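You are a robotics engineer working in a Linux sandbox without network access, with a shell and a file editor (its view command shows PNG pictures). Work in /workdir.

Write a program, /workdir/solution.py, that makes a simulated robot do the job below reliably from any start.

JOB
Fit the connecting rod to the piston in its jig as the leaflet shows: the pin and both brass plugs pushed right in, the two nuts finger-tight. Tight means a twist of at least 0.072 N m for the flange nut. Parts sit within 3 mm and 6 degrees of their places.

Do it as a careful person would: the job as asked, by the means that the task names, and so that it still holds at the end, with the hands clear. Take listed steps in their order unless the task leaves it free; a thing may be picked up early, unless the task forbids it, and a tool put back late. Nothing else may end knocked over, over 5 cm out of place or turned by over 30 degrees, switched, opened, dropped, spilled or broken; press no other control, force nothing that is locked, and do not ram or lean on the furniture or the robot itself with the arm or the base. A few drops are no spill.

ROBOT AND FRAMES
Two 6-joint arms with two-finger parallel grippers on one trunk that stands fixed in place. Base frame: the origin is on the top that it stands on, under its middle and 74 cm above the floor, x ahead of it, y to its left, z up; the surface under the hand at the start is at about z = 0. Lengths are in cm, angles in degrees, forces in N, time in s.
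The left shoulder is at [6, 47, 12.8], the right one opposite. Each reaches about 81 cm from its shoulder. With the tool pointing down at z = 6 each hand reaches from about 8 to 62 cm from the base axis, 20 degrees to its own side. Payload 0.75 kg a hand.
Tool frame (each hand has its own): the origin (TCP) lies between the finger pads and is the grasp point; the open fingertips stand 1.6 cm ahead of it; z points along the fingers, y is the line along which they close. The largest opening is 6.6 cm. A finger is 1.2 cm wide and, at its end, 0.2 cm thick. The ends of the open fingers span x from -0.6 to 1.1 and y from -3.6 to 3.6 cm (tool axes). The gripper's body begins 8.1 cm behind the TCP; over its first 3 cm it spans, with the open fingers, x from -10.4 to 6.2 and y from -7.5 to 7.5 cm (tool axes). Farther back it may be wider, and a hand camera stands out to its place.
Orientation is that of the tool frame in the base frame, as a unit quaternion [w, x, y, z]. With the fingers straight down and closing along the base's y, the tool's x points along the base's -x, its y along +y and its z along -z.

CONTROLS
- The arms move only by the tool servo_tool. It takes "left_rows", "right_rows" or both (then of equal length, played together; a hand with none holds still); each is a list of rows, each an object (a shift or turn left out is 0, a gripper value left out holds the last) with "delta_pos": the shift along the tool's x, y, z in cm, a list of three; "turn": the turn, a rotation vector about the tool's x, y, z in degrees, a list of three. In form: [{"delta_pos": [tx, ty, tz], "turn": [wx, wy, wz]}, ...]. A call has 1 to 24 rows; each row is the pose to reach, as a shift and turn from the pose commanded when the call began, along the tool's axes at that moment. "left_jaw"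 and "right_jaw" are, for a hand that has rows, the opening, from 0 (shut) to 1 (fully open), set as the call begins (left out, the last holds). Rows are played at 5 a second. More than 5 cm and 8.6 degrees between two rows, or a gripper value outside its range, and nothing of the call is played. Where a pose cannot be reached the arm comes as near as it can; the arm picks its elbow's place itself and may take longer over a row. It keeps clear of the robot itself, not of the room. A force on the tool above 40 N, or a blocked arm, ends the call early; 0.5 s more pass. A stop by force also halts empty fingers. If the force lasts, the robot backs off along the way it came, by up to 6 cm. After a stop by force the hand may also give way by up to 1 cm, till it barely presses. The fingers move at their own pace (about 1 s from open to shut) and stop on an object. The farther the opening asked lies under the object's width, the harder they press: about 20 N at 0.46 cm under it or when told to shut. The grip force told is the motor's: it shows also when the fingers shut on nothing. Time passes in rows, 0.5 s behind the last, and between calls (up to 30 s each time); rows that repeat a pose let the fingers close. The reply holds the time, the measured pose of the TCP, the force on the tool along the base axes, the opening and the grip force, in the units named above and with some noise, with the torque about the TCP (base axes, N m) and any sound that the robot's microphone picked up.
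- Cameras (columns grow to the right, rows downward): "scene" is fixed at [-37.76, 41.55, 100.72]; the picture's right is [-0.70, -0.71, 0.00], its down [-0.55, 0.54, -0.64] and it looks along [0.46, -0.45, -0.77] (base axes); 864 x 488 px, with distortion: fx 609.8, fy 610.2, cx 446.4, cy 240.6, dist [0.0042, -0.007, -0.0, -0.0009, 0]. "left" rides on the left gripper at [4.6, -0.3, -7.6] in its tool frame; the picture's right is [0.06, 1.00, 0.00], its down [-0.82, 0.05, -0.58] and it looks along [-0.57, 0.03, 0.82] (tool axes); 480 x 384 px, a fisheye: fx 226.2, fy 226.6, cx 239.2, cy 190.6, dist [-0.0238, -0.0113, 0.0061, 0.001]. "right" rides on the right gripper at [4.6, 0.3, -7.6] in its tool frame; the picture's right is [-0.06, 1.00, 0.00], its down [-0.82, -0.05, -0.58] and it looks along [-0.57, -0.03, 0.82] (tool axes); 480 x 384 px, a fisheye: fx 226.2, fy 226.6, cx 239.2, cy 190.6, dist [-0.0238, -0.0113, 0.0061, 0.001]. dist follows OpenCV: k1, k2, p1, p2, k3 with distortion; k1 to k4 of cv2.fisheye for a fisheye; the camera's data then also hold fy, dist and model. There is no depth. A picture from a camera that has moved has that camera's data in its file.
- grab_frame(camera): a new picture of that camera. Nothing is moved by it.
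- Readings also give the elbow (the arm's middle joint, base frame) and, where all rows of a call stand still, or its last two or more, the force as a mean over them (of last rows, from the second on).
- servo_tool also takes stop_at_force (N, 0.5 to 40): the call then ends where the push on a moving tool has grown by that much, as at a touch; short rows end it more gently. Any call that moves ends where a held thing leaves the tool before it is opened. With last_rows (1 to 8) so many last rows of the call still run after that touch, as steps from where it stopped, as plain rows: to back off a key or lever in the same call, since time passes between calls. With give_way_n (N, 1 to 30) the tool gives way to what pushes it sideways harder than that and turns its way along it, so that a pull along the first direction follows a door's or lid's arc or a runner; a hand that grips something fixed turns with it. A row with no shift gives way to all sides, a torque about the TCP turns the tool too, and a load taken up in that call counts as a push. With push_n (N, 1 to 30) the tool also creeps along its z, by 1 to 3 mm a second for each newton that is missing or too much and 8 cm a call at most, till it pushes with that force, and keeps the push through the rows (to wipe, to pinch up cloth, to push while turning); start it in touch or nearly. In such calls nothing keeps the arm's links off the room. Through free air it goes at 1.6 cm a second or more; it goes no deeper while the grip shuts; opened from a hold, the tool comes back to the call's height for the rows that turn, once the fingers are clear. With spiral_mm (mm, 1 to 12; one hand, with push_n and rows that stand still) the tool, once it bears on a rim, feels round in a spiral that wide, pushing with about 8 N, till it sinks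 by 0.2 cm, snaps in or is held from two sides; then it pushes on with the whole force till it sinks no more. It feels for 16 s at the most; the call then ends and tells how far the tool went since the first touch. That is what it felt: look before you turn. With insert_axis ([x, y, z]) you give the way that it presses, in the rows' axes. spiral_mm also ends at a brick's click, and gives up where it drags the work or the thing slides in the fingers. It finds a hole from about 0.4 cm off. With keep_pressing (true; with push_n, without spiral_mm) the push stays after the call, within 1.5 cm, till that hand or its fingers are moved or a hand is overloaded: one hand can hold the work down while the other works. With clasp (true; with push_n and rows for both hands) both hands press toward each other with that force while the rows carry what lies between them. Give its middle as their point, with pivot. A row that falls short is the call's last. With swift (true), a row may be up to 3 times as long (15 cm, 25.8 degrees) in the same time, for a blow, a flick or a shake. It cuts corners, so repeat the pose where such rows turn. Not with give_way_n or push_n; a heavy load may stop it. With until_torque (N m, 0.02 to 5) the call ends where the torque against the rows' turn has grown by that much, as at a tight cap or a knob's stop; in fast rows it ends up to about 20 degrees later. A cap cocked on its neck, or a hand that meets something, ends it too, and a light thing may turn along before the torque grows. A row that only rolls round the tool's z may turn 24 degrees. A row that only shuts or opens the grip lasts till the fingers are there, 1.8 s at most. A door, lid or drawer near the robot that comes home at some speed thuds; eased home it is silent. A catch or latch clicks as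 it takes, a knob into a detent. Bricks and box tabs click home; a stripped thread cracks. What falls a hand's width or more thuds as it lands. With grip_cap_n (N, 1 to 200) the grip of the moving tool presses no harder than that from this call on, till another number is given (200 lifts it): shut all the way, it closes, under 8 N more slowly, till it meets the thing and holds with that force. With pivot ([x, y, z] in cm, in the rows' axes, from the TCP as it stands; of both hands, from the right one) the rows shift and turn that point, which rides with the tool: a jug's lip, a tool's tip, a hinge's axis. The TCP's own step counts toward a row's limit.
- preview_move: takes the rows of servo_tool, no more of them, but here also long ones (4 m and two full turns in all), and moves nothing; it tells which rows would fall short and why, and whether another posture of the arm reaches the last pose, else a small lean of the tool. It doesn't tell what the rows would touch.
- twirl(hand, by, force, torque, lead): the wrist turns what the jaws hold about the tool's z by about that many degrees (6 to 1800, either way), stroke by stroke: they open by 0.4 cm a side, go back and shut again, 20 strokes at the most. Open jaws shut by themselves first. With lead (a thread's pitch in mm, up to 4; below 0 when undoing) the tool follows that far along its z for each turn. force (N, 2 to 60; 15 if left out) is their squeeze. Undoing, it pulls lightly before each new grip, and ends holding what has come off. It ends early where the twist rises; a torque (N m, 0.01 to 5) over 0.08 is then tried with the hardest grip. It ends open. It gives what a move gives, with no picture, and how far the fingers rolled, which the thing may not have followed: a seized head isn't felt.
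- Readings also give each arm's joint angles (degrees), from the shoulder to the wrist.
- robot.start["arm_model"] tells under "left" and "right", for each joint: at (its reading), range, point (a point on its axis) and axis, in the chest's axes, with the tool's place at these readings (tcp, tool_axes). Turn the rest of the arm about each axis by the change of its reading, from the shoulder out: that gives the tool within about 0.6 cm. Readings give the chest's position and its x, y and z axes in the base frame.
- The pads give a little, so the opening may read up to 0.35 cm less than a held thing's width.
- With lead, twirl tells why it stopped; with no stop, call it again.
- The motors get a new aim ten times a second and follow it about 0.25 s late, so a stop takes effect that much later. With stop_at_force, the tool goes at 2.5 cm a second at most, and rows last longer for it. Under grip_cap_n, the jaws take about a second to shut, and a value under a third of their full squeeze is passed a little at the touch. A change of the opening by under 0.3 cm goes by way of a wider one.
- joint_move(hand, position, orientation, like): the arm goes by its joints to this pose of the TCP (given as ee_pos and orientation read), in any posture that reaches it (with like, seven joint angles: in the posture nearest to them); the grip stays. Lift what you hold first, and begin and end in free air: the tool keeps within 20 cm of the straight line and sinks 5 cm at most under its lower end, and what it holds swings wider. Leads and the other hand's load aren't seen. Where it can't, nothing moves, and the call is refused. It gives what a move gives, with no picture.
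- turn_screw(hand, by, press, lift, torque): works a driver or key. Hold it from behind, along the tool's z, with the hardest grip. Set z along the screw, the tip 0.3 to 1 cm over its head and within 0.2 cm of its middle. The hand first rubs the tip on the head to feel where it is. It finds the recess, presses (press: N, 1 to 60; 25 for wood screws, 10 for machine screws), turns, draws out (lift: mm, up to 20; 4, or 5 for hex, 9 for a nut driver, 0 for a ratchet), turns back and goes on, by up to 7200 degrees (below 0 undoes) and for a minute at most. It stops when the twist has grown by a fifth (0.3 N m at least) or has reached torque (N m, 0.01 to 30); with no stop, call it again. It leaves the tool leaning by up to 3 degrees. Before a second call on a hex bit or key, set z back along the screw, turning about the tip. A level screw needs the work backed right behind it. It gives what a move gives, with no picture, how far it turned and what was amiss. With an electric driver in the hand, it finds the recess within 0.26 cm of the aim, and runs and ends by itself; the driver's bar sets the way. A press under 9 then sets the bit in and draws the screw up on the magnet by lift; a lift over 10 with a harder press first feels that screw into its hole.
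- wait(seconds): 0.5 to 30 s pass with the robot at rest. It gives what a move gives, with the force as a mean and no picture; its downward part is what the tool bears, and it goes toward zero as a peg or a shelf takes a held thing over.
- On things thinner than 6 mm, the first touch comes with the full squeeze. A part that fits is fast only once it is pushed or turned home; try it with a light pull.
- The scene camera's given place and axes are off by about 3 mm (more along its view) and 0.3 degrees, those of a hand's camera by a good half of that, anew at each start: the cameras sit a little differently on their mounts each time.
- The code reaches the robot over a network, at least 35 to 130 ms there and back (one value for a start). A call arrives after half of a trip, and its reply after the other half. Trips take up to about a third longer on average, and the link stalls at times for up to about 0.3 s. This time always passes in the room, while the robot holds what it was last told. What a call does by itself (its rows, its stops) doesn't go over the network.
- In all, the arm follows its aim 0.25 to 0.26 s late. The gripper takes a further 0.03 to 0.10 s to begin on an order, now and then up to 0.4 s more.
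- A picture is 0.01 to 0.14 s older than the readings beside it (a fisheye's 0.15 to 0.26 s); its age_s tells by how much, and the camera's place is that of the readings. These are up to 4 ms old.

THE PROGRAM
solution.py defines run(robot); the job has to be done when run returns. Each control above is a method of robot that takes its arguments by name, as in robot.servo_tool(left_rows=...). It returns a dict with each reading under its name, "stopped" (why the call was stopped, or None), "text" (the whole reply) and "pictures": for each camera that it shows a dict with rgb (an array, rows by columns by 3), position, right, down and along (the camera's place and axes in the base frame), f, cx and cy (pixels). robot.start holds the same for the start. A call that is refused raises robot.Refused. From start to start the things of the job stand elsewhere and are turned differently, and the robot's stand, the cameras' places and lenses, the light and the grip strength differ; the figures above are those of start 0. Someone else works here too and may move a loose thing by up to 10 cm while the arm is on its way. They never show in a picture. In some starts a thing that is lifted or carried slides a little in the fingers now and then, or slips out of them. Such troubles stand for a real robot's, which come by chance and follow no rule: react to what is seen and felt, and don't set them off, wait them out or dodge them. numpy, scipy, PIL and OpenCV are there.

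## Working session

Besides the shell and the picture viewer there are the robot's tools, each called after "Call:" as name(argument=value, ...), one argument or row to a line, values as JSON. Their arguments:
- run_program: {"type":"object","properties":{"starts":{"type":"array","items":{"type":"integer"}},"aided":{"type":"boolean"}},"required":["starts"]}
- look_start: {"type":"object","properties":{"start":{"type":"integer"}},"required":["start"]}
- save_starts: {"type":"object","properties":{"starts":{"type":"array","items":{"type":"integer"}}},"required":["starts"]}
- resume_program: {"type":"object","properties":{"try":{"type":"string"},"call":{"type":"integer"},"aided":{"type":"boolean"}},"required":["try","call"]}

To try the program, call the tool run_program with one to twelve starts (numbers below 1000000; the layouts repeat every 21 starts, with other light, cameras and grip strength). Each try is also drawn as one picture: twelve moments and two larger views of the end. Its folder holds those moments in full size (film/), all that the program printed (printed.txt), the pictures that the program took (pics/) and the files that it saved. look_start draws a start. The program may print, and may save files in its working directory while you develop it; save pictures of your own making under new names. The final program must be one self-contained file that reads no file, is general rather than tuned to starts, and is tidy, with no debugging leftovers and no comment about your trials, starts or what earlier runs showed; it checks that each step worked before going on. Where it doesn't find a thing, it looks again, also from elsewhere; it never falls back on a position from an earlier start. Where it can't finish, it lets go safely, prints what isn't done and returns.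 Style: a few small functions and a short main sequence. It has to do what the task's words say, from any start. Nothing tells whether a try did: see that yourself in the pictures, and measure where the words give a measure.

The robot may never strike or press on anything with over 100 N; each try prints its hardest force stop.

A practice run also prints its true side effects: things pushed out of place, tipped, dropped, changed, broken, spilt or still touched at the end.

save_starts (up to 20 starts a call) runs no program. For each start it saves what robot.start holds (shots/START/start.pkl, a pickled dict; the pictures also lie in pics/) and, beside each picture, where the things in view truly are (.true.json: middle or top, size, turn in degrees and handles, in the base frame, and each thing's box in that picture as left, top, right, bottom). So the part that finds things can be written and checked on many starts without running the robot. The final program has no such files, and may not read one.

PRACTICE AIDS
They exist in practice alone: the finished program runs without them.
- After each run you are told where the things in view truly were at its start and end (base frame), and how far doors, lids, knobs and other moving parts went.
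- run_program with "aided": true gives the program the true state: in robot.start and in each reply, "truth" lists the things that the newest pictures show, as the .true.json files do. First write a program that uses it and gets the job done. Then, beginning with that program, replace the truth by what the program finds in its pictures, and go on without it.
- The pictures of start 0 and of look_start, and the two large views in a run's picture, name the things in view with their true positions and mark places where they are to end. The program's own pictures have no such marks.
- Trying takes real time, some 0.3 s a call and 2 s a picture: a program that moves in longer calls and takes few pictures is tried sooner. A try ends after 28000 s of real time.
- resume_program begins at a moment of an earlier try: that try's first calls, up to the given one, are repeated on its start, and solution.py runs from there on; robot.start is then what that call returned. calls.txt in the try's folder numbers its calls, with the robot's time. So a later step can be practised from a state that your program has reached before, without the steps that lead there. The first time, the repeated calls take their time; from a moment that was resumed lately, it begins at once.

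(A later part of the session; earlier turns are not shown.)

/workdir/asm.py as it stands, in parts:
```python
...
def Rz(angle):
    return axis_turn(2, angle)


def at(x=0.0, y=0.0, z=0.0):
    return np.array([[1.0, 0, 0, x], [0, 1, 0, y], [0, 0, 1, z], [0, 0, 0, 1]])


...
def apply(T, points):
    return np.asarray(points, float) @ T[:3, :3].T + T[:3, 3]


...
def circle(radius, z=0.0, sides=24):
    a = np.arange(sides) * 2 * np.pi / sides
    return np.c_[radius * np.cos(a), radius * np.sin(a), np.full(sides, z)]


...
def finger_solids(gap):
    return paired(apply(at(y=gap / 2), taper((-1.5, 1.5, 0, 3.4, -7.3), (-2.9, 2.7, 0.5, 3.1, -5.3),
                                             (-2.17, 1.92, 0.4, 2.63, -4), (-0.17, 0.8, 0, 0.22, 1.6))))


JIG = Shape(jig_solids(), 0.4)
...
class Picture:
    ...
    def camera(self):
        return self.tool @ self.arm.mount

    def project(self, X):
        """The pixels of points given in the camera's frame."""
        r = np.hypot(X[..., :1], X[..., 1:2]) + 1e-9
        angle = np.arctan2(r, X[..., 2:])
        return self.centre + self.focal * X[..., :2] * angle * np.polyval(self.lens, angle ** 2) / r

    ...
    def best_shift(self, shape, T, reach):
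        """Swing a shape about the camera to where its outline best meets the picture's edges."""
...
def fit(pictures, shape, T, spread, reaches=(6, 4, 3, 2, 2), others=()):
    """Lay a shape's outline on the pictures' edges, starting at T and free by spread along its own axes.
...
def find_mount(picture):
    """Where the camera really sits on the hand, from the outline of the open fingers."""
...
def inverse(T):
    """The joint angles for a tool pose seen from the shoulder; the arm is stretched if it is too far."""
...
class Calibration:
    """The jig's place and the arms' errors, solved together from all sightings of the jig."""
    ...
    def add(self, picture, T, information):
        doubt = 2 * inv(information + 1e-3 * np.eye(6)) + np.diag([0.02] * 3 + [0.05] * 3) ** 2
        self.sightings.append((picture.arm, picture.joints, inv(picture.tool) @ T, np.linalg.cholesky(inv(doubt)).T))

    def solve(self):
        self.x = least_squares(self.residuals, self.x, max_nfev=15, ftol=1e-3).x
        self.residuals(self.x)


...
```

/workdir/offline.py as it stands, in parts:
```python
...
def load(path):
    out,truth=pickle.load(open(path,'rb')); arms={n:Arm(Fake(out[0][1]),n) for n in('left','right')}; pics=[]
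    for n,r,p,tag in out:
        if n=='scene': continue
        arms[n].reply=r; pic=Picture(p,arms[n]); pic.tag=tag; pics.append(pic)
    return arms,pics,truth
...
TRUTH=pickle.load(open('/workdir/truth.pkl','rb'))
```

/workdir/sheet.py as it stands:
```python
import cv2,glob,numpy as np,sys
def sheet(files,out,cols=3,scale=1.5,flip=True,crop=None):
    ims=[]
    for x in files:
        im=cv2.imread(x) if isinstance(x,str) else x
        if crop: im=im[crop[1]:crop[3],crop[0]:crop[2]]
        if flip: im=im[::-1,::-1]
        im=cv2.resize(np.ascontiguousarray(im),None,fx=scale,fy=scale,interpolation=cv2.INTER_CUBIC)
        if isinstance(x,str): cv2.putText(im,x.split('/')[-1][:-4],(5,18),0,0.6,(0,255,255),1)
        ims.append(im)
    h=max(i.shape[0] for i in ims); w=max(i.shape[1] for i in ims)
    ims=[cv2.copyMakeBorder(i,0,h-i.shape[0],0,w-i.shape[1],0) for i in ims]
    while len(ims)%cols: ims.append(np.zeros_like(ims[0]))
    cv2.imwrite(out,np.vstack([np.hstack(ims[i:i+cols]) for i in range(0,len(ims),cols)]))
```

```bash
cd /workdir && cat > an3.py <<'EOF'
import pickle,numpy as np,re
from asm import *
np.set_printoptions(precision=1,suppress=True,linewidth=200)
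d=pickle.load(open('runs/020_start9/prev.pkl','rb'))
S=at(6,-47,12.79)
rows=[]
for poses,text in d:
    if 'body' not in text and 'every row' not in text: continue
    bad=[int(x) for x in re.search(r'row ([\d, ]+) \(',text).group(1).split(',')] if 'short' in text else []
    m=re.search(r'short by ([\d.]+) cm and ([\d.]+)',text)
    for i in range(8,14):
        T=poses[i]; q=inverse(inv(S)@T)
        if bad and i+1>bad[0]: break
        rows.append((T,q,bool(bad) and i+1==bad[0],m and m.groups(),i))
pickle.dump(rows,open('tmp/rows.pkl','wb'))
print(len(rows),sum(r[2] for r in rows))
def ptsbox(x0,x1,y0,y1,z0,z1): return np.array([(x,y,z) for x in np.linspace(x0,x1,5) for y in np.linspace(y0,y1,7) for z in (z0,z1)])
parts={'rail':ptsbox(-3.5,2.5,-7.5,7.5,-10.2,-7.3),'cam':ptsbox(2.5,6.2,-2,2,-11,-7.5),'dummy':ptsbox(-12.5,-7,-3.3,3.3,-14,-9.7),'wrist':np.array([[0,0,-20.]]),'tip':ptsbox(-.2,.8,-1,1,1.5,1.6)}
for T,q,bad,m,i in rows:
    if bad and i>8:
        s=''
        for k,P in parts.items():
            X=apply(T,P); 
            r=np.hypot(X[:,0]-6,X[:,1]+47); j=r.argmin(); rp=np.hypot(X[:,0],X[:,1]); jp=rp.argmin()
            if T[1,3]<-22: s+=f' {k} r{r[j]:.1f} z{X[j,2]:.1f}'
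            else: s+=f' {k} {X[jp]}'
        if T[1,3]>=-22 or np.random.rand()<.5: print(T[:3,3],q,m,s)
EOF
python an3.py | cut -c1-250 | sort -t'[' -k2 | head -100
```

```text
1879 127
[  0.7 -31.2   3.5] [ 86.5 -28.9 159.5  25.7  46.5 -90.7] ('2.3', '0.0')  rail r7.2 z12.3 cam r11.0 z11.9 dummy r15.8 z19.1 wrist r13.5 z22.4 tip r15.7 z1.9
[  0.9 -37.4   9.6] [152.6 -60.3 158.9 -18.9  75.1  67.8] ('1.4', '0.0')  rail r3.8 z18.5 cam r3.6 z17.9 dummy r11.7 z25.2 wrist r6.6 z28.4 tip r10.2 z7.9
[  1.5 -33.3   1.6] [108.9 -23.6 158.4  -0.6  46.2  -9. ] ('1.9', '0.0')  rail r11.8 z8.9 cam r8.1 z9.2 dummy r21.4 z11.1 wrist r14.8 z21.6 tip r13.5 z-0.0
[  1.5 -33.6   3.6] [109.1 -28.8 156.7  -0.5  53.1 -18.9] ('1.6', '0.0')  rail r10.9 z10.9 cam r7.7 z11.2 dummy r20.5 z13.1 wrist r14.5 z23.6 tip r13.0 z2.0
[  2.2 -29.8   1.7] [  65.6   -0.1  149.4   37.1   61.4 -152. ] ('0.7', '0.0')  rail r10.1 z9.4 cam r16.7 z5.8 dummy r14.2 z19.5 wrist r21.3 z17.0 tip r16.7 z-0.0
[  2.4 -33.6   7.6] [ 105.6  -36.   151.8   -0.5   65.2 -112.5] ('1.2', '0.0')  rail r5.8 z15.0 cam r13.5 z15.1 dummy r9.8 z17.3 wrist r14.2 z27.6 tip r12.9 z6.0
[  3.1 -35.5   9.6] [ 70.7 -52.7 156.8  19.9  73.8 -87.2] ('1.3', '0.0')  rail r2.5 z18.4 cam r6.8 z18.5 dummy r11.3 z25.1 wrist r8.9 z28.5 tip r10.9 z7.9
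[  4.3 -35.7   9.6] [116.5 -29.8 146.6 -10.4  81.8 150.7] ('1.1', '0.0')  rail r6.8 z17.8 cam r14.1 z15.8 dummy r5.7 z22.7 wrist r17.1 z28.3 tip r10.1 z8.2
[  4.9 -11.8   3.4] [107.6  27.  100.5 -28.9  83.9 141.4] ('1.9', '0.0')  rail [ 0.  -1.4  9.3] cam [-2.6 -6.2 10. ] dummy [ 2.8 -6.8 18.5] wrist [-7.  -6.2 18.5] tip [  5.6 -11.1   1.8]
[  5.6 -10.2   9.4] [108.9  18.2 101.5 -35.5  83.8 126.4] ('0.6', '0.0')  rail [ 0.2 -1.7 17.2] cam [-0.9 -7.2 13.4] dummy [ 2.2 -5.9 24.5] wrist [-7.3 -8.1 24.5] tip [ 6.  -9.3  7.7]
[  5.6 -35.1   9.6] [126.8 -51.5 156.6 -20.9  74.2  85.5] ('1.2', '0.0')  rail r2.9 z18.6 cam r6.7 z14.6 dummy r11.7 z25.3 wrist r9.2 z28.4 tip r11.1 z8.0
[  5.9 -36.1   9.6] [118.8 -36.1 150.2 -15.1  81.1 134.8] ('1.2', '0.0')  rail r3.7 z17.9 cam r11.4 z15.8 dummy r7.6 z21.3 wrist r14.6 z28.3 tip r9.7 z8.2
[  6.9 -32.7   5.6] [  87.   -32.1  153.9   -0.6   59.  -104.3] ('1.2', '0.0')  rail r6.5 z13.0 cam r13.5 z13.2 dummy r11.2 z15.3 wrist r14.6 z25.6 tip r13.3 z4.0
[  8.4 -32.3   3.7] [117.2  -3.6 147.8 -27.8  70.9 152.6] ('0.5', '0.0')  rail r8.7 z11.8 cam r15.8 z7.8 dummy r11.8 z18.4 wrist r21.7 z18.8 tip r13.7 z2.7
[  9.  -33.9   5.6] [ 77.8 -34.8 155.3  -0.7  60.2 -54.7] ('2.2', '0.0')  rail r6.3 z13.0 cam r9.2 z13.2 dummy r16.6 z15.2 wrist r13.6 z25.6 tip r12.1 z4.1
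[  9.9 -28.7   1.6] [ 90.6 -25.3 162.7 -24.8  29.2  53.1] ('1.4', '0.0')  rail r11.8 z10.6 cam r9.3 z9.9 dummy r19.8 z17.2 wrist r12.9 z20.4 tip r18.1 z-0.0
[ -0.6 -37.9   9.6] [169.7 -21.1 148.5 -22.9  87.7 148.3] ('1.1', '0.0')  rail r5.3 z17.7 cam r12.4 z13.8 dummy r8.4 z23.5 wrist r18.6 z24.8 tip r10.1 z8.4
[ -1.1 -34.2   3.6] [151.4  -1.7 145.6 -24.4  72.5 155. ] ('1.4', '0.0')  rail r9.5 z11.7 cam r16.6 z7.7 dummy r11.3 z19.3 wrist r22.8 z18.7 tip r13.3 z2.6
[ -1.2 -37.4   9.6] [  95.7  -40.6  152.3   18.7   77.  -117.7] ('1.2', '0.0')  rail r4.4 z16.6 cam r10.3 z15.8 dummy r9.4 z25.1 wrist r12.9 z28.4 tip r11.0 z7.9
[ -1.2 -38.1   9.5] [129.3 -44.7 151.8  -0.3  74.1 -25.4] ('1.5', '0.0')  rail r7.9 z16.9 cam r5.2 z17.2 dummy r17.6 z19.1 wrist r11.8 z29.5 tip r10.3 z8.0
[ -1.6 -28.5   3.5] [152.1 -14.  158.8 -54.3  52.3 129.3] ('0.5', '0.0')  rail r9.2 z10.1 cam r13.4 z8.1 dummy r15.7 z18.9 wrist r15.9 z18.9 tip r19.4 z1.9
[ -2.  -36.    9.6] [  98.3  -36.2  150.2   19.1   74.5 -117.4] ('0.5', '0.0')  rail r6.0 z16.6 cam r12.0 z15.8 dummy r10.8 z25.1 wrist r14.6 z28.4 tip r12.5 z7.9
[ -2.2 -35.4   7.5] [125.9 -35.  151.4  -0.3  64.8  94.6] ('0.7', '0.0')  rail r6.8 z15.0 cam r12.8 z15.0 dummy r12.5 z17.3 wrist r14.6 z27.5 tip r13.1 z5.9
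[ -2.3 -13.    1.4] [  88.    28.7  102.    28.6   80.4 -146.3] ('1.8', '0.0')  rail [-0.8 -1.8  7.6] cam [ 4.3 -4.7  7. ] dummy [-1.6 -8.2 16.6] wrist [ 7.5 -4.6 16.7] tip [ -3.2 -12.5  -0.3]
[ -3.3 -30.5   1.5] [109.4 -24.8 162.4  20.9  27.5 -49.7] ('1.8', '0.0')  rail r11.9 z10.2 cam r9.6 z9.9 dummy r20.0 z17.0 wrist r13.1 z20.4 tip r18.3 z-0.2
[ -4.2 -34.4   1.6] [141.7  -6.  146.3 -12.2  58.8 154.4] ('1.6', '0.0')  rail r11.4 z9.8 cam r19.0 z7.7 dummy r9.2 z15.2 wrist r22.0 z20.2 tip r14.9 z0.2
[ -4.4 -33.4   5.5] [  82.7  -41.6  169.    50.3   51.5 -105.8] ('1.6', '0.0')  rail r6.7 z11.7 cam r7.0 z10.1 dummy r12.5 z20.7 wrist r8.4 z21.0 tip r17.0 z3.8
[ -4.4 -33.7   5.5] [ 85.8 -47.1 170.8  49.   49.  -96.8] ('1.4', '0.0')  rail r7.2 z11.7 cam r6.0 z10.1 dummy r12.5 z20.7 wrist r7.1 z21.0 tip r16.9 z3.8
[ -4.9 -30.3   5.4] [107.4 -43.4 169.7  43.   23.6 -63.1] ('1.1', '0.0')  rail r11.3 z11.7 cam r8.1 z10.0 dummy r16.2 z20.6 wrist r7.9 z21.0 tip r20.1 z3.7
[ 12.5 -33.1   5.8] [  15.3  -22.2  158.5   39.5   67.4 -138.3] ('1.7', '0.0')  rail r6.2 z13.8 cam r11.8 z9.9 dummy r10.7 z20.9 wrist r14.9 z21.1 tip r14.6 z4.1
[ 12.6 -37.1   9.7] [ 57.3 -44.3 151.4  -0.6  73.4 -24.7] ('0.5', '0.0')  rail r8.2 z17.0 cam r5.5 z17.2 dummy r17.9 z19.3 wrist r12.0 z29.7 tip r10.7 z8.1
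[ 15.1 -34.8   3.7] [ 74.8 -17.1 151.  -18.8  60.6 136.8] ('0.6', '0.0')  rail r8.0 z11.9 cam r15.5 z9.9 dummy r11.7 z15.4 wrist r18.5 z22.4 tip r14.1 z2.3
[ 15.3 -35.    3.7] [ 77.7 -21.7 154.7 -22.9  57.4 123.4] ('1.1', '0.0')  rail r7.8 z10.9 cam r13.6 z9.9 dummy r12.5 z19.4 wrist r16.4 z22.4 tip r14.1 z2.1
[ 15.5 -38.3   9.8] [ 62.7 -28.8 145.6 -13.   79.9 143.7] ('0.5', '0.0')  rail r6.8 z17.9 cam r14.6 z15.9 dummy r8.0 z22.3 wrist r17.6 z28.5 tip r11.6 z8.3
[ 16.2 -51.6   9.8] [-24.3 -46.9 152.2   0.1  74.6 -23. ] ('0.7', '0.0')  rail r7.8 z20.0 cam r4.7 z20.8 dummy r17.3 z23.8 wrist r11.1 z29.8 tip r10.0 z8.3
[ 16.3 -37.3   9.8] [ -17.5  -43.7  160.5   39.    79.1 -121.1] ('2.4', '0.0')  rail r2.9 z15.8 cam r8.1 z16.0 dummy r9.0 z24.9 wrist r10.4 z25.1 tip r13.7 z8.1
[ 16.5 -40.5   9.8] [ 85.1 -27.7 152.7 -29.9  85.2 139.1] ('0.4', '0.0')  rail r4.7 z16.9 cam r10.8 z13.9 dummy r9.1 z26.0 wrist r16.0 z24.9 tip r11.5 z8.2
[ 16.5 -40.9   9.7] [ 30.9 -43.8 151.   -0.5  73.  -88.8] ('0.5', '0.0')  rail r4.7 z17.1 cam r10.5 z17.3 dummy r11.4 z19.4 wrist r12.2 z29.7 tip r11.1 z8.1
[ 17.  -38.7   7.8] [  -1.4  -15.   147.2   25.8   80.6 -151.6] ('1.4', '0.0')  rail r7.4 z15.5 cam r14.7 z11.9 dummy r9.9 z22.3 wrist r20.3 z23.2 tip r12.6 z6.7
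[ 17.1 -49.2   9.8] [ -47.5  -46.2  154.3   20.    78.2 -113. ] ('0.9', '0.0')  rail r3.2 z19.4 cam r8.8 z16.0 dummy r9.0 z25.3 wrist r11.0 z28.6 tip r10.3 z8.1
[ 17.5 -44.5   9.8] [ 12.9 -44.9 151.4  -0.3  73.5 -13.1] ('0.5', '0.0')  rail r9.0 z17.1 cam r5.3 z17.3 dummy r18.5 z19.4 wrist r11.8 z29.8 tip r10.8 z8.2
[ 17.5 -46.4   9.8] [   3.5  -45.8  151.8   -0.2   74.  -159.9] ('0.5', '0.0')  rail r7.4 z20.0 cam r13.5 z20.8 dummy r0.7 z19.5 wrist r11.5 z29.8 tip r11.0 z8.3
[ 17.6 -39.9   7.7] [ 32.3 -37.7 152.3  -0.5  65.6 146.6] ('0.5', '0.0')  rail r7.8 z15.0 cam r14.9 z15.2 dummy r4.3 z21.8 wrist r13.7 z27.7 tip r12.9 z6.1
[ 17.6 -39.9   7.8] [   2.7  -37.   154.4   20.8   68.4 -113. ] ('2.1', '0.0')  rail r5.6 z17.5 cam r11.2 z14.0 dummy r11.1 z23.3 wrist r13.4 z26.6 tip r12.6 z6.1
[ 18.3 -42.7   9.8] [ 48.6 -13.3 141.  -18.7  89.  155.4] ('0.5', '0.0')  rail r9.5 z17.8 cam r16.3 z14.0 dummy r9.0 z25.4 wrist r22.7 z25.0 tip r11.6 z8.8
[ 18.4 -45.3   7.9] [ 60.1 -23.7 154.7 -30.3  79.8 142.3] ('2.0', '0.0')  rail r4.8 z14.9 cam r11.0 z12.0 dummy r9.2 z24.0 wrist r16.1 z23.0 tip r11.6 z6.2
[ 18.5 -50.9   9.9] [ -85.3  -46.5  161.7   37.8   83.5 -123.6] ('4.0', '0.0')  rail r1.7 z15.8 cam r7.0 z16.6 dummy r7.8 z25.0 wrist r9.5 z25.1 tip r12.7 z8.2
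[ 18.9 -49.3   7.8] [ 12.  -56.5 161.6 -16.2  61.3  48.5] ('1.5', '0.0')  rail r6.4 z16.6 cam r3.8 z16.0 dummy r14.1 z23.4 wrist r7.3 z26.5 tip r12.5 z6.1
[ 19.2 -51.6   7.8] [ 10.5 -39.8 155.8 -22.2  66.4  99.2] ('1.4', '0.0')  rail r4.9 z16.6 cam r10.2 z13.4 dummy r12.5 z23.4 wrist r12.4 z26.6 tip r13.0 z6.1
[ 19.2 -54.3   7.9] [ 19.2 -23.3 154.1 -35.8  75.  135. ] ('0.6', '0.0')  rail r6.7 z13.0 cam r12.3 z12.0 dummy r11.3 z23.2 wrist r16.4 z23.1 tip r14.3 z6.3
[ 20.  -43.4   9.8] [ 75.7 -45.7 161.5 -40.6  78.2 113.2] ('2.1', '0.0')  rail r3.3 z16.2 cam r7.2 z14.8 dummy r9.8 z25.1 wrist r9.7 z25.0 tip r14.1 z8.2
[ 20.2 -49.    5.8] [ -7.9 -33.4 154.2  -0.1  59.2  63.9] ('1.8', '0.0')  rail r6.5 z16.0 cam r10.8 z13.3 dummy r16.4 z19.8 wrist r14.3 z25.8 tip r13.1 z4.3
[ 20.3 -51.6   3.8] [-24.8 -46.1 166.9   8.1  40.1 -22.7] ('1.6', '0.0')  rail r8.9 z12.5 cam r5.2 z12.0 dummy r16.6 z19.3 wrist r8.3 z22.6 tip r14.6 z2.1
[ 21.4 -43.7   5.9] [ 62.5 -21.9 158.7 -41.   67.3 133.9] ('1.8', '0.0')  rail r6.3 z12.2 cam r11.7 z8.8 dummy r11.5 z21.1 wrist r14.9 z21.0 tip r15.0 z4.2
[ 21.9 -47.4   7.9] [ 53.1 -38.6 163.  -44.1  68.4 115.5] ('1.1', '0.0')  rail r4.6 z14.2 cam r8.3 z12.2 dummy r11.2 z23.1 wrist r10.7 z23.0 tip r15.5 z6.2
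[ 24.4 -37.2   1.8] [  -8.7  -12.5  163.3   67.9   42.5 -137.3] ('2.2', '0.0')  rail r9.5 z7.9 cam r12.5 z6.3 dummy r15.8 z17.0 wrist r14.0 z17.2 tip r20.5 z0.2
[ 24.5 -46.5   1.8] [ 15.9 -26.  162.6 -26.7  30.9  60.5] ('1.1', '0.0')  rail r11.0 z10.7 cam r9.3 z10.1 dummy r19.2 z17.4 wrist r12.8 z20.6 tip r17.9 z0.2
[ 3.5 -6.6  5.3] [105.3   5.5 129.9 -64.5  27.2  91.5] ('0.8', '0.0')  rail [-2.1 -6.4 13. ] cam [ -1.  -12.    9.4] dummy [ 1.2 -1.9 20.6] wrist [ -1.9 -18.1  20.7] tip [ 3.1 -5.2  4.1]
[ 4.1 -8.2  1.4] [  78.7   34.4   91.1   28.6   84.6 -143.4] ('1.1', '0.0')  rail [ 1.9 -0.8  9.3] cam [ 8.8 -3.   5.6] dummy [ 3.2 -5.  13.4] wrist [15.1 -1.6 16.7] tip [ 3.3 -7.5 -0.2]
[ 5.4 -5.7  7.3] [91.  16.6 98.1 -0.6 66.1 36.3] ('1.6', '0.0')  rail [ 0.4  0.3 14.5] cam [ 2.3 -6.5 18.3] dummy [ 6.6  2.1 21.2] wrist [ 5.3 -5.4 27.3] tip [ 4.8 -5.   5.8]
[ 6.1 -4.3  3.3] [90.1 22.4 97.4 -0.6 61.  91.9] ('1.8', '0.0')  rail [ 3.7  0.9 13.4] cam [-0.1 -2.  14.2] dummy [13.1 -1.  17.4] wrist [ 5.9 -4.  23.3] tip [ 5.4 -3.3  1.8]
[ 6.5 -4.6  5.4] [ 92.   32.5  78.6  -5.9  89.  163.2] ('2.2', '0.0')  rail [-0.1 -0.7 14. ] cam [ 2.4  1.1 10.8] dummy [ 4.1 -7.1 21. ] wrist [ 4.3  2.2 24. ] tip [ 5.5 -4.8  3.7]
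[ 6.7 -5.1  5.3] [ 98.5  20.6  98.8 -22.5  65.5 104.1] ('1.5', '0.0')  rail [ 0.4 -0.4 13.9] cam [ 0.4 -3.3 14.7] dummy [ 8.1 -1.3 20.8] wrist [-0.3 -5.1 24.1] tip [ 6.4 -4.2  3.6]
[ 7.  -6.6  5.4] [106.7  14.  117.3 -52.6  52.5 108.7] ('0.7', '0.0')  rail [ 1.2 -1.  12.9] cam [ 0.2 -8.3  9.4] dummy [ 2.7 -4.6 21.3] wrist [ -4.2 -12.9  20.6] tip [ 6.8 -5.6  3.7]
[ 7.3 -9.   5.4] [ 88.3  12.8 107.9  -0.6  60.  -41.3] ('1.6', '0.0')  rail [ 5.  -6.2 15.5] cam [  8.8 -10.8  16.4] dummy [ 0.1 -0.3 19.2] wrist [ 7.1 -8.7 25.4] tip [ 7.5 -8.7  3.9]
[ 7.3 -9.6  3.4] [ 88.3  14.  110.7  -0.7  56.1 -53.1] ('2.0', '0.0')  rail [ 6.  -5.3 13.5] cam [10.4 -9.4 14.4] dummy [ 0.5  0.1 17.2] wrist [ 7.1 -9.3 23.4] tip [ 7.8 -8.7  1.9]
[ 9.1 -3.   9.3] [ 86.2  20.1  88.5  -0.6  72.1 -78.3] ('1.0', '0.0')  rail [ 5.7 -1.9 19.5] cam [11.6 -2.9 20.4] dummy [-0.4 -0.2 23.2] wrist [ 9.  -2.7 29.3] tip [ 9.  -2.6  7.8]
[ 9.5 -2.6  3.3] [ 94.4  13.4 123.4 -68.   21.9  89.6] ('0.5', '0.0')  rail [ 1.7 -1.  10.9] cam [ 4.7 -7.7  7.4] dummy [ 5.4 -2.1 20.2] wrist [  3.5 -13.8  18.8] tip [ 8.9 -1.9  1.6]
[ 9.9 -5.3  3.4] [ 93.4  26.3  93.6 -19.5  71.  121.9] ('1.5', '0.0')  rail [ 5.2 -0.7 12. ] cam [ 1.3 -0.5 11.4] dummy [11.8 -4.5 18.9] wrist [ 3.3 -2.4 22.1] tip [10.  -4.3  1.7]
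[10.4  0.1  1.3] [84.8 31.8 85.6 -0.6 63.3 11.1] ('0.8', '0.0')  rail [ 2.5 -0.1 11.5] cam [ 7.5 -2.5 12.3] dummy [ 9.1  7.8 10.9] wrist [10.3  0.4 21.3] tip [ 9.3 -0.4 -0.2]
[11.3  0.6  1.3] [ 83.9  32.9  83.6  -0.6  64.2 -83.3] ('2.2', '0.0')  rail [ 7.3 -0.9 11.5] cam [13.2 -1.7 12.4] dummy [-0.4 -0.  10.9] wrist [11.1  0.9 21.3] tip [10.9 -0.3 -0.2]
[12.2 -4.6  3.4] [ 98.5  19.3 113.7 -54.7  49.5 108.7] ('1.4', '0.0')  rail [ 1.1 -1.6  9.3] cam [ 3.1 -6.7 10.1] dummy [ 7.1 -2.8 18.5] wrist [ 0.4 -9.9 18.7] tip [12.1 -3.6  1.7]
```

```bash
cd /workdir && cat > an4.py <<'EOF'
import pickle,numpy as np
from asm import *
from scipy.optimize import minimize
np.set_printoptions(precision=1,suppress=True,linewidth=200)
rows=pickle.load(open('tmp/rows.pkl','rb'))
def grid(x0,x1,y0,y1,z0,z1,step=2):
    ax=[np.linspace(a,b,int((b-a)/step)+2) for a,b in((x0,x1),(y0,y1),(z0,z1))]
    return np.stack(np.meshgrid(*ax),-1).reshape(-1,3)
def seg(X,a,b):
    t=np.clip(((X-a)*(b-a)).sum(-1,keepdims=True)/((b-a)**2).sum(-1,keepdims=True),0,1); return norm(X-a-t*(b-a),axis=-1)
Ts=np.array([r[0] for r in rows]); Q=np.array([r[1] for r in rows]); bad=np.array([r[2] for r in rows])
P={'rail':grid(-3.5,2.5,-7.5,7.5,-10.2,-7.3,3),'cam':grid(2.5,6.2,-2,2,-11.5,-7.5,3),'dummy':grid(-12.5,-7,-3.3,3.3,-14,-9.7,3),'body':grid(-3,3,-3,3,-20,-10,4),'fing':grid(-2.5,2.5,-4,4,-7,-4,4),'tip':grid(-.2,.8,-1,1,1.5,1.6)}
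X={k:np.einsum('nij,pj->npi',Ts[:,:3,:3],v)+Ts[:,None,:3,3] for k,v in P.items()}
own=Ts[:,1,3]<-22
def loss(c,b): return np.log1p(np.exp(np.where(b,c,-c)/.3)).sum()
def cl_own(x):
    d=np.array([seg(v[own],np.array([6,-47,0.]),np.array([6,-47,x[0]])).min(1)-x[1+i] for i,v in enumerate(X.values())]); return d
def cl_pole(x):
    d=np.array([np.minimum(seg(v[~own],np.array([x[7],0,0.]),np.array([x[0],0,40])),seg(v[~own],np.array([0,0,0.]),np.array([0,0,x[8]]))-x[9]).min(1)-x[1+i] for i,v in enumerate(X.values())]); return d
for f,x0,m in((cl_own,[11,8,8,8,7,7,7],own),(cl_pole,[0,2,2,2,2,2,2,0,4,2],~own)):
    r=minimize(lambda x:loss(f(x).min(0),bad[m])+.02*((x-x0)**2).sum(),x0,method='Powell',options=dict(maxfev=1500)); c=f(r.x).min(0)
    print(r.x,r.fun,'bad',np.sort(c[bad[m]])[-12:],'good',np.sort(c[~bad[m]])[:12],bad[m].sum(),m.sum())
EOF
python an4.py
```

```text
[ 5.1  9.6  9.6  6.1  7.  11.7  7. ] 153.96244064179726 bad [0.7 0.7 0.8 0.8 0.9 1.  1.1 1.3 1.3 1.3 1.3 2.4] good [-1.2 -1.2 -1.  -0.8 -0.8 -0.8 -0.8 -0.7 -0.6 -0.6 -0.5 -0.4] 106 1414
[-8.   2.   2.5  1.2  1.5  3.3  3.7 -0.6  5.1  2.1] 27.87077631717594 bad [-0.2 -0.2 -0.1  0.   0.2  0.2  0.2  0.3  0.5  0.5  0.7  0.8] good [-0.2 -0.1 -0.   0.1  0.2  0.3  0.3  0.3  0.3  0.3  0.3  0.4] 21 465
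```

```bash
cd /workdir && cat >> an4.py <<'EOF'
print('---')
S=at(6,-47,12.79)
W=np.array([inv(S@Rz(q[0])) for q in Q[own]]); U=np.array([inv(S@Rz(q[0])@Ry(q[1])) for q in Q[own]])
H=np.vstack([P[k] for k in('rail','cam','dummy','fing','tip')]+[grid(-2,2,-2,2,-17,-10,4)])
def tr(M): M=M@Ts[own]; return np.einsum('nij,pj->npi',M[:,:3,:3],H)+M[:,None,:3,3]
XW,XU,XB=tr(W),tr(U),tr(np.array([inv(S)]*own.sum()))
def sdbox(X,c,h):
    d=abs(X-c)-h; return norm(np.maximum(d,0),axis=-1)+np.minimum(d.max(-1),0)
def cl(x,which=False):
    a=sdbox(XB,[x[0],0,-10],np.array([x[1],x[2],x[3]])).min(1)-2
    b=sdbox(XW,[x[4],0,-3],np.array([x[5],x[6],x[7]])).min(1)-2
    c=sdbox(XU,[0,0,15],np.array([x[8],x[9],15])).min(1)-2
    return np.array([a,b,c]).argmin(0) if which else np.min([a,b,c],0)
x0=np.array([0,7,7,4,0,5,6,5,1.5,2.])
r=minimize(lambda x:loss(cl(x),bad[own])+.02*((x-x0)**2).sum(),x0,method='Powell',options=dict(maxfev=1500)); c=cl(r.x); b=bad[own]
print(r.x,r.fun,'bad',np.sort(c[b])[-12:],'good',np.sort(c[~b])[:12],np.bincount(cl(r.x,1)[b]))
EOF
time python an4.py | tail -2
```

```text
---
[ 0.5  8.5  8.2  3.6 -4.   4.5  5.2  5.5  0.6  2. ] 189.39183412710906 bad [0.9 0.9 0.9 0.9 1.  1.1 1.1 1.3 1.5 1.7 2.1 2.3] good [-1.8 -1.7 -1.7 -1.5 -1.2 -1.1 -1.  -1.  -0.7 -0.7 -0.7 -0.7] [85 21]
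real	1m42.975s
user	1m40.634s
sys	0m2.443s
```

```bash
cd /workdir
cat t_cal3.py | head -40; python - <<'EOF'
from offline import *
arms,pics,truth=load('runs/013_start7/out.pkl')
for p in pics: print(p.arm.name,p.tag,p.camera[:3,3],p.camera[:3,2],p.joints)
sheet([p.rgb[:,:,::-1] for p in pics if 'jig' not in str(p.tag)][:8],'tmp/a.png',4,1,True)
EOF
```

```text
from offline import *
ALL=pickle.load(open('tmp/cal2.pkl','rb'))
for s in (7,16,1):
    J,obs=ALL[s]
    def f(x,raw=False):
        Jx=J@pose([x[0],x[1],0,0,0,x[2]]); R=[]
        for n,q,seen,H,sc,tag in obs:
            e=x[3:21] if n=='left' else x[21:39]
            T=at(6,47 if n=='left' else -47,12.79)@pose(e[6:12])@forward(q+e[:6])@pose(e[12:18])
            C=inv(H+1e-3*np.eye(6))*2+np.diag([.02]*3+[.05]*3)**2; d=six(inv(T@seen)@Jx)
            R.append(d if raw else np.linalg.cholesky(inv(C)).T@d)
        return np.array(R) if raw else np.r_[np.concatenate(R),x[3:]/np.tile(sig,2)]
    sig=np.r_[1,1,1,2,2,2,[.2,.2,.2,.3,.3,.3],[.04]*3+[.2]*3]
    r=least_squares(f,np.zeros(39),x_scale=np.r_[1,1,1,sig,sig],loss='cauchy',f_scale=2)
    for o,d,w in zip(obs,f(r.x,True),r.fun[:6*len(obs)].reshape(-1,6)): print(s,o[0],o[5],round(o[4],2),o[1].round(),d,round(w@w))
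left survey [23.33 41.67 37.56] [ 0.57  0.03 -0.82] [-12.61 -23.8   99.8   -0.6  103.99 -12.76]
left survey [28.16 19.84 37.69] [ 0.57  0.03 -0.82] [-45.03   5.91  68.6   -0.25 105.74 -45.1 ]
left survey [14.46 15.46 37.55] [ 0.58  0.04 -0.82] [-67.39  -2.43  79.11   0.24 103.59 -67.33]
left survey [-0.6  21.46 37.41] [ 0.58  0.03 -0.81] [-94.86 -18.62  95.71   0.69 103.08 -94.71]
right survey [ 23.36 -41.88  37.65] [ 0.57 -0.03 -0.82] [ 12.05 -23.79  99.61   0.49 104.19  12.51]
right survey [ 28.23 -19.85  37.73] [ 0.57 -0.03 -0.82] [ 44.9    5.91  68.5    0.42 105.52  44.79]
right survey [ 14.52 -15.57  37.43] [ 0.58 -0.03 -0.82] [ 67.2   -2.71  79.67  -0.15 103.1   67.05]
right survey [ -0.79 -21.7   37.42] [ 0.59 -0.03 -0.81] [ 95.4  -19.14  96.14  -0.84 102.85  95.21]
left jig [15.65 24.31 33.4 ] [ 0.05 -0.82 -0.56] [-66.63 -20.89 103.91  -7.31  77.77  23.05]
left jig [25.31 14.44 33.64] [-0.38 -0.59 -0.71] [-62.46   7.03  73.83  -8.52  94.83  61.68]
left jig [ 8.58 12.09 33.81] [ 0.36 -0.53 -0.77] [-83.25   4.83  76.85   2.56  94.27 -23.06]
left jig [15.45 10.14 34.01] [ 0.04 -0.53 -0.85] [-77.1   15.56  62.82   1.2  104.5   13.18]
right jig [ 15.77 -24.18  33.36] [ 0.05  0.82 -0.56] [ 66.52 -20.6  103.75   7.38  77.67 -23.35]
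right jig [ 25.36 -14.35  33.68] [-0.37  0.6  -0.71] [ 62.43   7.15  73.57   8.5   94.6  -61.2 ]
right jig [  8.49 -12.07  33.64] [ 0.36  0.53 -0.77] [83.46  4.8  77.2  -2.65 93.87 22.87]
right jig [ 15.5  -10.32  34.08] [ 0.04  0.53 -0.85] [ 76.94  15.15  63.27  -1.16 104.32 -13.  ]
```

View /workdir/tmp/a.png

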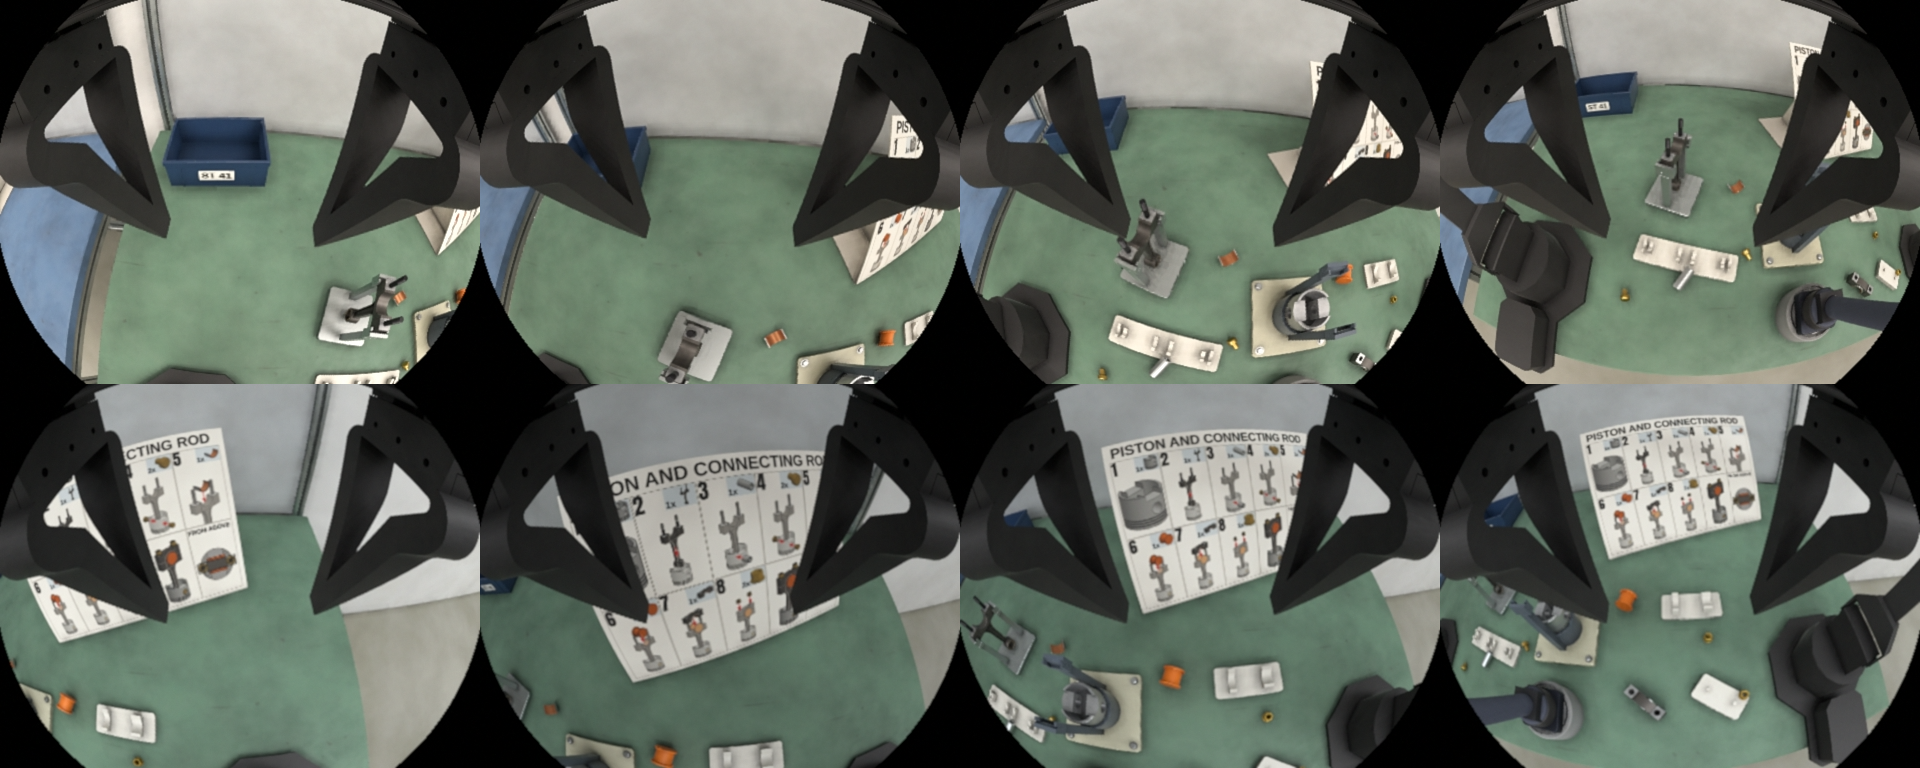

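```bash
cd /workdir && cat > prep13.py <<'EOF'
from offline import *
OUT={}
for s in (0,1,2,5,7,8,11,14,15,16):
    arms,pics,truth=load(f'runs/013_start{s}/out.pkl')
    if s==0: print(type(truth), truth if not isinstance(truth,dict) else list(truth)[:3]); print(type(TRUTH),TRUTH[0])
    for n,a in arms.items(): a.mount=find_mount([p for p in pics if p.arm is a][2])
    js=[p for p in pics if p.tag=='jig']
    xy={0:(16,-5),1:(14,-10),2:(14,-10),16:(14,-10),8:(19,-5),11:(19,-5),15:(14,0)}.get(s,(16,0))
    J=at(*xy)@Rz(90); cal=Calibration([arms['left'],arms['right']],J)
    for p in js:
        T,sc,H=fit([p],JIG,p.best_shift(JIG,J,30),[2,2,2,4,4,4],(8,6,4,3,2,2)); cal.add(p,T,H)
    cal.solve(); print(s,cal.x[:3])
    OUT[s]=(pics,cal.jig)
pickle.dump(OUT,open('tmp/d13.pkl','wb'))
EOF
time python prep13.py | cut -c1-1500
```

```text
<class 'list'> [{'name': 'connecting rod', 'centre': [30.3, 6.1, 9.0], 'size': [1.9, 7.0, 14.5], 'yaw': -74.0, 'tilt': 0, 'foot_top_z': [1.8, 16.3]}, {'name': 'gudgeon pin', 'centre': [2.8, 20.1, 0.8], 'size': [4.0, 1.6, 1.6], 'yaw': -11.0, 'tilt': 0, 'foot_top_z': [0.0, 1.6]}, {'name': 'pin plug', 'centre': [9.9, 5.4, 0.7], 'size': [2.0, 1.6, 1.6], 'yaw': 93.0, 'tilt': 20, 'foot_top_z': [-0.5, 1.8]}, {'name': 'pin plug', 'centre': [11.5, 32.6, 0.7], 'size': [2.0, 1.6, 1.6], 'yaw': 94.0, 'tilt': 160, 'foot_top_z': [-0.5, 1.8]}, {'name': 'rod shell', 'centre': [17.4, 7.5, 0.8], 'size': [1.9, 3.1, 1.5], 'yaw': 124.0, 'tilt': 0, 'foot_top_z': [0.0, 1.5]}, {'name': 'setting mandrel', 'centre': [17.0, -35.0, 1.7], 'size': [2.8, 3.4, 3.4], 'yaw': -5.0, 'tilt': 11, 'foot_top_z': [-0.3, 3.7]}, {'name': 'rod cap', 'centre': [13.5, -19.4, 1.1], 'size': [1.9, 7.0, 2.2], 'yaw': -42.0, 'tilt': 0, 'foot_top_z': [0.0, 2.3]}, {'name': 'flange nut', 'centre':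 [2.8, -18.1, 0.5], 'size': [1.4, 1.7, 1.0], 'yaw': 156.0, 'tilt': 0, 'foot_top_z': [0.0, 1.1]}, {'name': 'flange nut', 'centre': [20.1, -43.4, 0.5], 'size': [1.4, 1.7, 1.0], 'yaw': -81.0, 'tilt': 0, 'foot_top_z': [0.0, 1.1]}, {'name': 'leaflet', 'centre': [41.9, -36.0, 13.3], 'size': [42.0, 19.3, 26.5], 'yaw': -82.0, 'tilt': 0, 'foot_top_z': [0.0, 26.5]}, {'name': 'mandrel holder', 'centre': [22.1, -32.6, 1.1], 'size': [11.2, 5.2, 2.2], 'yaw': -72.0, 'tilt': 0, 'foot_top_z': [0.0, 2.2]}, {'name': 'nut holder', 'centre': [9.0, -34.0, 0.9]
<class 'dict'> [{'name': 'connecting rod', 'centre': [30.3, 6.0, 9.0], 'size': [1.9, 7.0, 14.5], 'yaw': -74.0, 'tilt': 0, 'foot_top_z': [1.8, 16.3], 'box': [444, 82, 481, 124]}, {'name': 'gudgeon pin', 'centre': [2.8, 20.1, 0.8], 'size': [4.0, 1.6, 1.6], 'yaw': -11.0, 'tilt': 0, 'foot_top_z': [0.0, 1.6]}, {'name': 'pin plug', 'centre': [9.9, 5.4, 0.7], 'size': [2.0, 1.6, 1.6], 'yaw': 93.0, 'tilt': 20, 'foot_top_z': [-0.5, 1.8]}, {'name': 'pin plug', 'centre': [11.6, 32.6, 0.7], 'size': [2.0, 1.6, 1.6], 'yaw': 94.0, 'tilt': 160, 'foot_top_z': [-0.5, 1.8]}, {'name': 'rod shell', 'centre': [17.4, 7.5, 0.8], 'size': [1.9, 3.1, 1.5], 'yaw': 124.0, 'tilt': 0, 'foot_top_z': [0.0, 1.5], 'box': [445, 32, 459, 49]}, {'name': 'setting mandrel', 'centre': [17.0, -35.0, 1.7], 'size': [2.8, 3.4, 3.4], 'yaw': -5.0, 'tilt': 11, 'foot_top_z': [-0.3, 3.7], 'box': [243, -27, 270, -3]}, {'name': 'rod cap', 'centre': [13.5, -19.4, 1.1], 'size': [1.9, 7.0, 2.2], 'yaw': -42.0, 'tilt': 0, 'foot_top_z': [0.0, 2.3], 'box': [322, -45, 379, 4]}, {'name': 'flange nut', 'centre': [2.8, -18.1, 0.5], 'size': [1.4, 1.7, 1.0], 'yaw': 156.0, 'tilt': 0, 'foot_top_z': [0.0, 1.1]}, {'name': 'flange nut', 'centre': [20.1, -43.5, 0.5], 'size': [1.4, 1.7, 1.0], 'yaw': -81.0, 'tilt':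 0, 'foot_top_z': [0.0, 1.1], 'box': [190, 4, 204, 16]}, {'name': 'leaflet', 'centre': [41.9, -36.0, 13.3], 'size': [42.0, 19.3, 26.5], 'yaw': -82.0, 'tilt': 0, 'foot_top_z': [0.0, 26.5], 'box': [111, 68, 427, 318]}, {'name': 'mandrel hol
0 [-0.11 -0.19  0.28]
1 [-0.07  0.61  0.25]
2 [-0.31  0.33  0.11]
5 [ 0.11 -0.46 -0.01]
7 [-0.2  -0.4  -0.04]
8 [-0.27  0.17 -1.01]
11 [ 0.49 -0.33  0.54]
14 [ 0.47 -0.39  0.69]
15 [-0.15  0.04 -0.07]
16 [-0.01 -0.06  0.2 ]
real	0m21.046s
user	0m34.411s
sys	0m1.057s
```

```bash
cd /workdir && cat > t_col.py <<'EOF'
from offline import *
D=pickle.load(open('tmp/d13.pkl','rb'))
def clear(p):
    m=np.zeros(p.rgb.shape[:2],np.uint8); cv2.circle(m,tuple(p.centre.astype(int)),228,1,-1)
    for solid in finger_solids(p.gap):
        for face in solid:
            t=np.linspace(0,1,5)[:,None,None]; ring=(face*(1-t)+np.roll(face,-1,0)*t).transpose(1,0,2).reshape(-1,3)
            cv2.fillPoly(m,[p.project(apply(inv(p.arm.mount),ring)).round().astype(np.int32)],0)
    return cv2.erode(m,np.ones((7,7)))
def tones(p):
    l=np.log(cv2.GaussianBlur(p.rgb.astype(np.float32),(0,0),.7)+4)
    t=np.dstack([l[...,0]-l[...,1],l[...,2]-l[...,1],l[...,1]])
    g=(t[...,0]<-.1)&(t[...,1]<0)&(t[...,2]>3.7)&(clear(p)>0)
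    return t-np.median(t[g],0),np.median(t[g],0)
if __name__=='__main__':
    ims=[]; import collections; S=collections.defaultdict(list)
    xs,ys=np.meshgrid(np.arange(46,-16,-.15),np.arange(52,-58,-.15),indexing='ij')
    for s,(pics,J) in D.items():
        stack=[]; ts=[]
        for p in pics:
            t,base=tones(p); m=clear(p); ts.append(base)
            X=np.dstack([xs,ys,0*xs+.8]); uv=p.project(apply(inv(p.camera),X)).astype(np.float32)
            o=cv2.remap(t,uv,None,1); ok=cv2.remap(m,uv,None,0)>0
            ok&=np.hypot(xs-p.camera[0,3],ys-p.camera[1,3])<30
            o[~ok]=np.nan; stack.append(o)
        print(s,np.array(ts)[[1,2,5,6]].ravel())
        med=np.nanmedian(stack,0); med=np.nan_to_num(med)
        G=np.exp(med[...,2]+4.75); im=np.dstack([G*np.exp(med[...,1]-.2),G,G*np.exp(med[...,0]-.3)]).clip(0,255).astype(np.uint8); ims.append(im)
    sheet(ims[:6],'tmp/a.png',2,1,False)
    pics=D[7][0]; sheet([p.rgb[:,:,::-1]//2+120*clear(p)[...,None] for p in pics[2:4]],'tmp/b.png',2,1,True)
EOF
time python t_col.py 2>&1 | grep -v -i warn
```

```text
  med=np.nanmedian(stack,0); med=np.nan_to_num(med)
0 [-0.22 -0.13  5.   -0.22 -0.13  4.96 -0.2  -0.12  4.61 -0.2  -0.12  4.62]
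1 [-0.23 -0.12  5.12 -0.22 -0.12  5.05 -0.18 -0.17  5.13 -0.17 -0.16  5.15]
2 [-0.12 -0.2   4.88 -0.12 -0.2   4.97 -0.16 -0.14  5.2  -0.15 -0.14  5.05]
5 [-0.18 -0.17  5.   -0.18 -0.18  4.95 -0.23 -0.15  4.72 -0.23 -0.15  4.78]
7 [-0.18 -0.19  4.91 -0.18 -0.19  4.93 -0.22 -0.15  4.68 -0.22 -0.15  4.77]
8 [-0.15 -0.17  5.16 -0.14 -0.17  5.15 -0.15 -0.17  5.4  -0.14 -0.17  5.4 ]
11 [-0.23 -0.11  4.92 -0.22 -0.1   4.92 -0.23 -0.08  5.06 -0.23 -0.08  4.99]
14 [-0.2  -0.09  4.89 -0.2  -0.09  4.96 -0.18 -0.1   4.69 -0.19 -0.11  4.64]
15 [-0.19 -0.15  4.96 -0.19 -0.14  4.91 -0.18 -0.15  4.81 -0.18 -0.15  4.66]
16 [-0.21 -0.18  4.93 -0.2  -0.17  4.9  -0.16 -0.19  5.   -0.15 -0.18  4.96]
real	0m25.751s
user	0m22.198s
sys	0m2.531s
```

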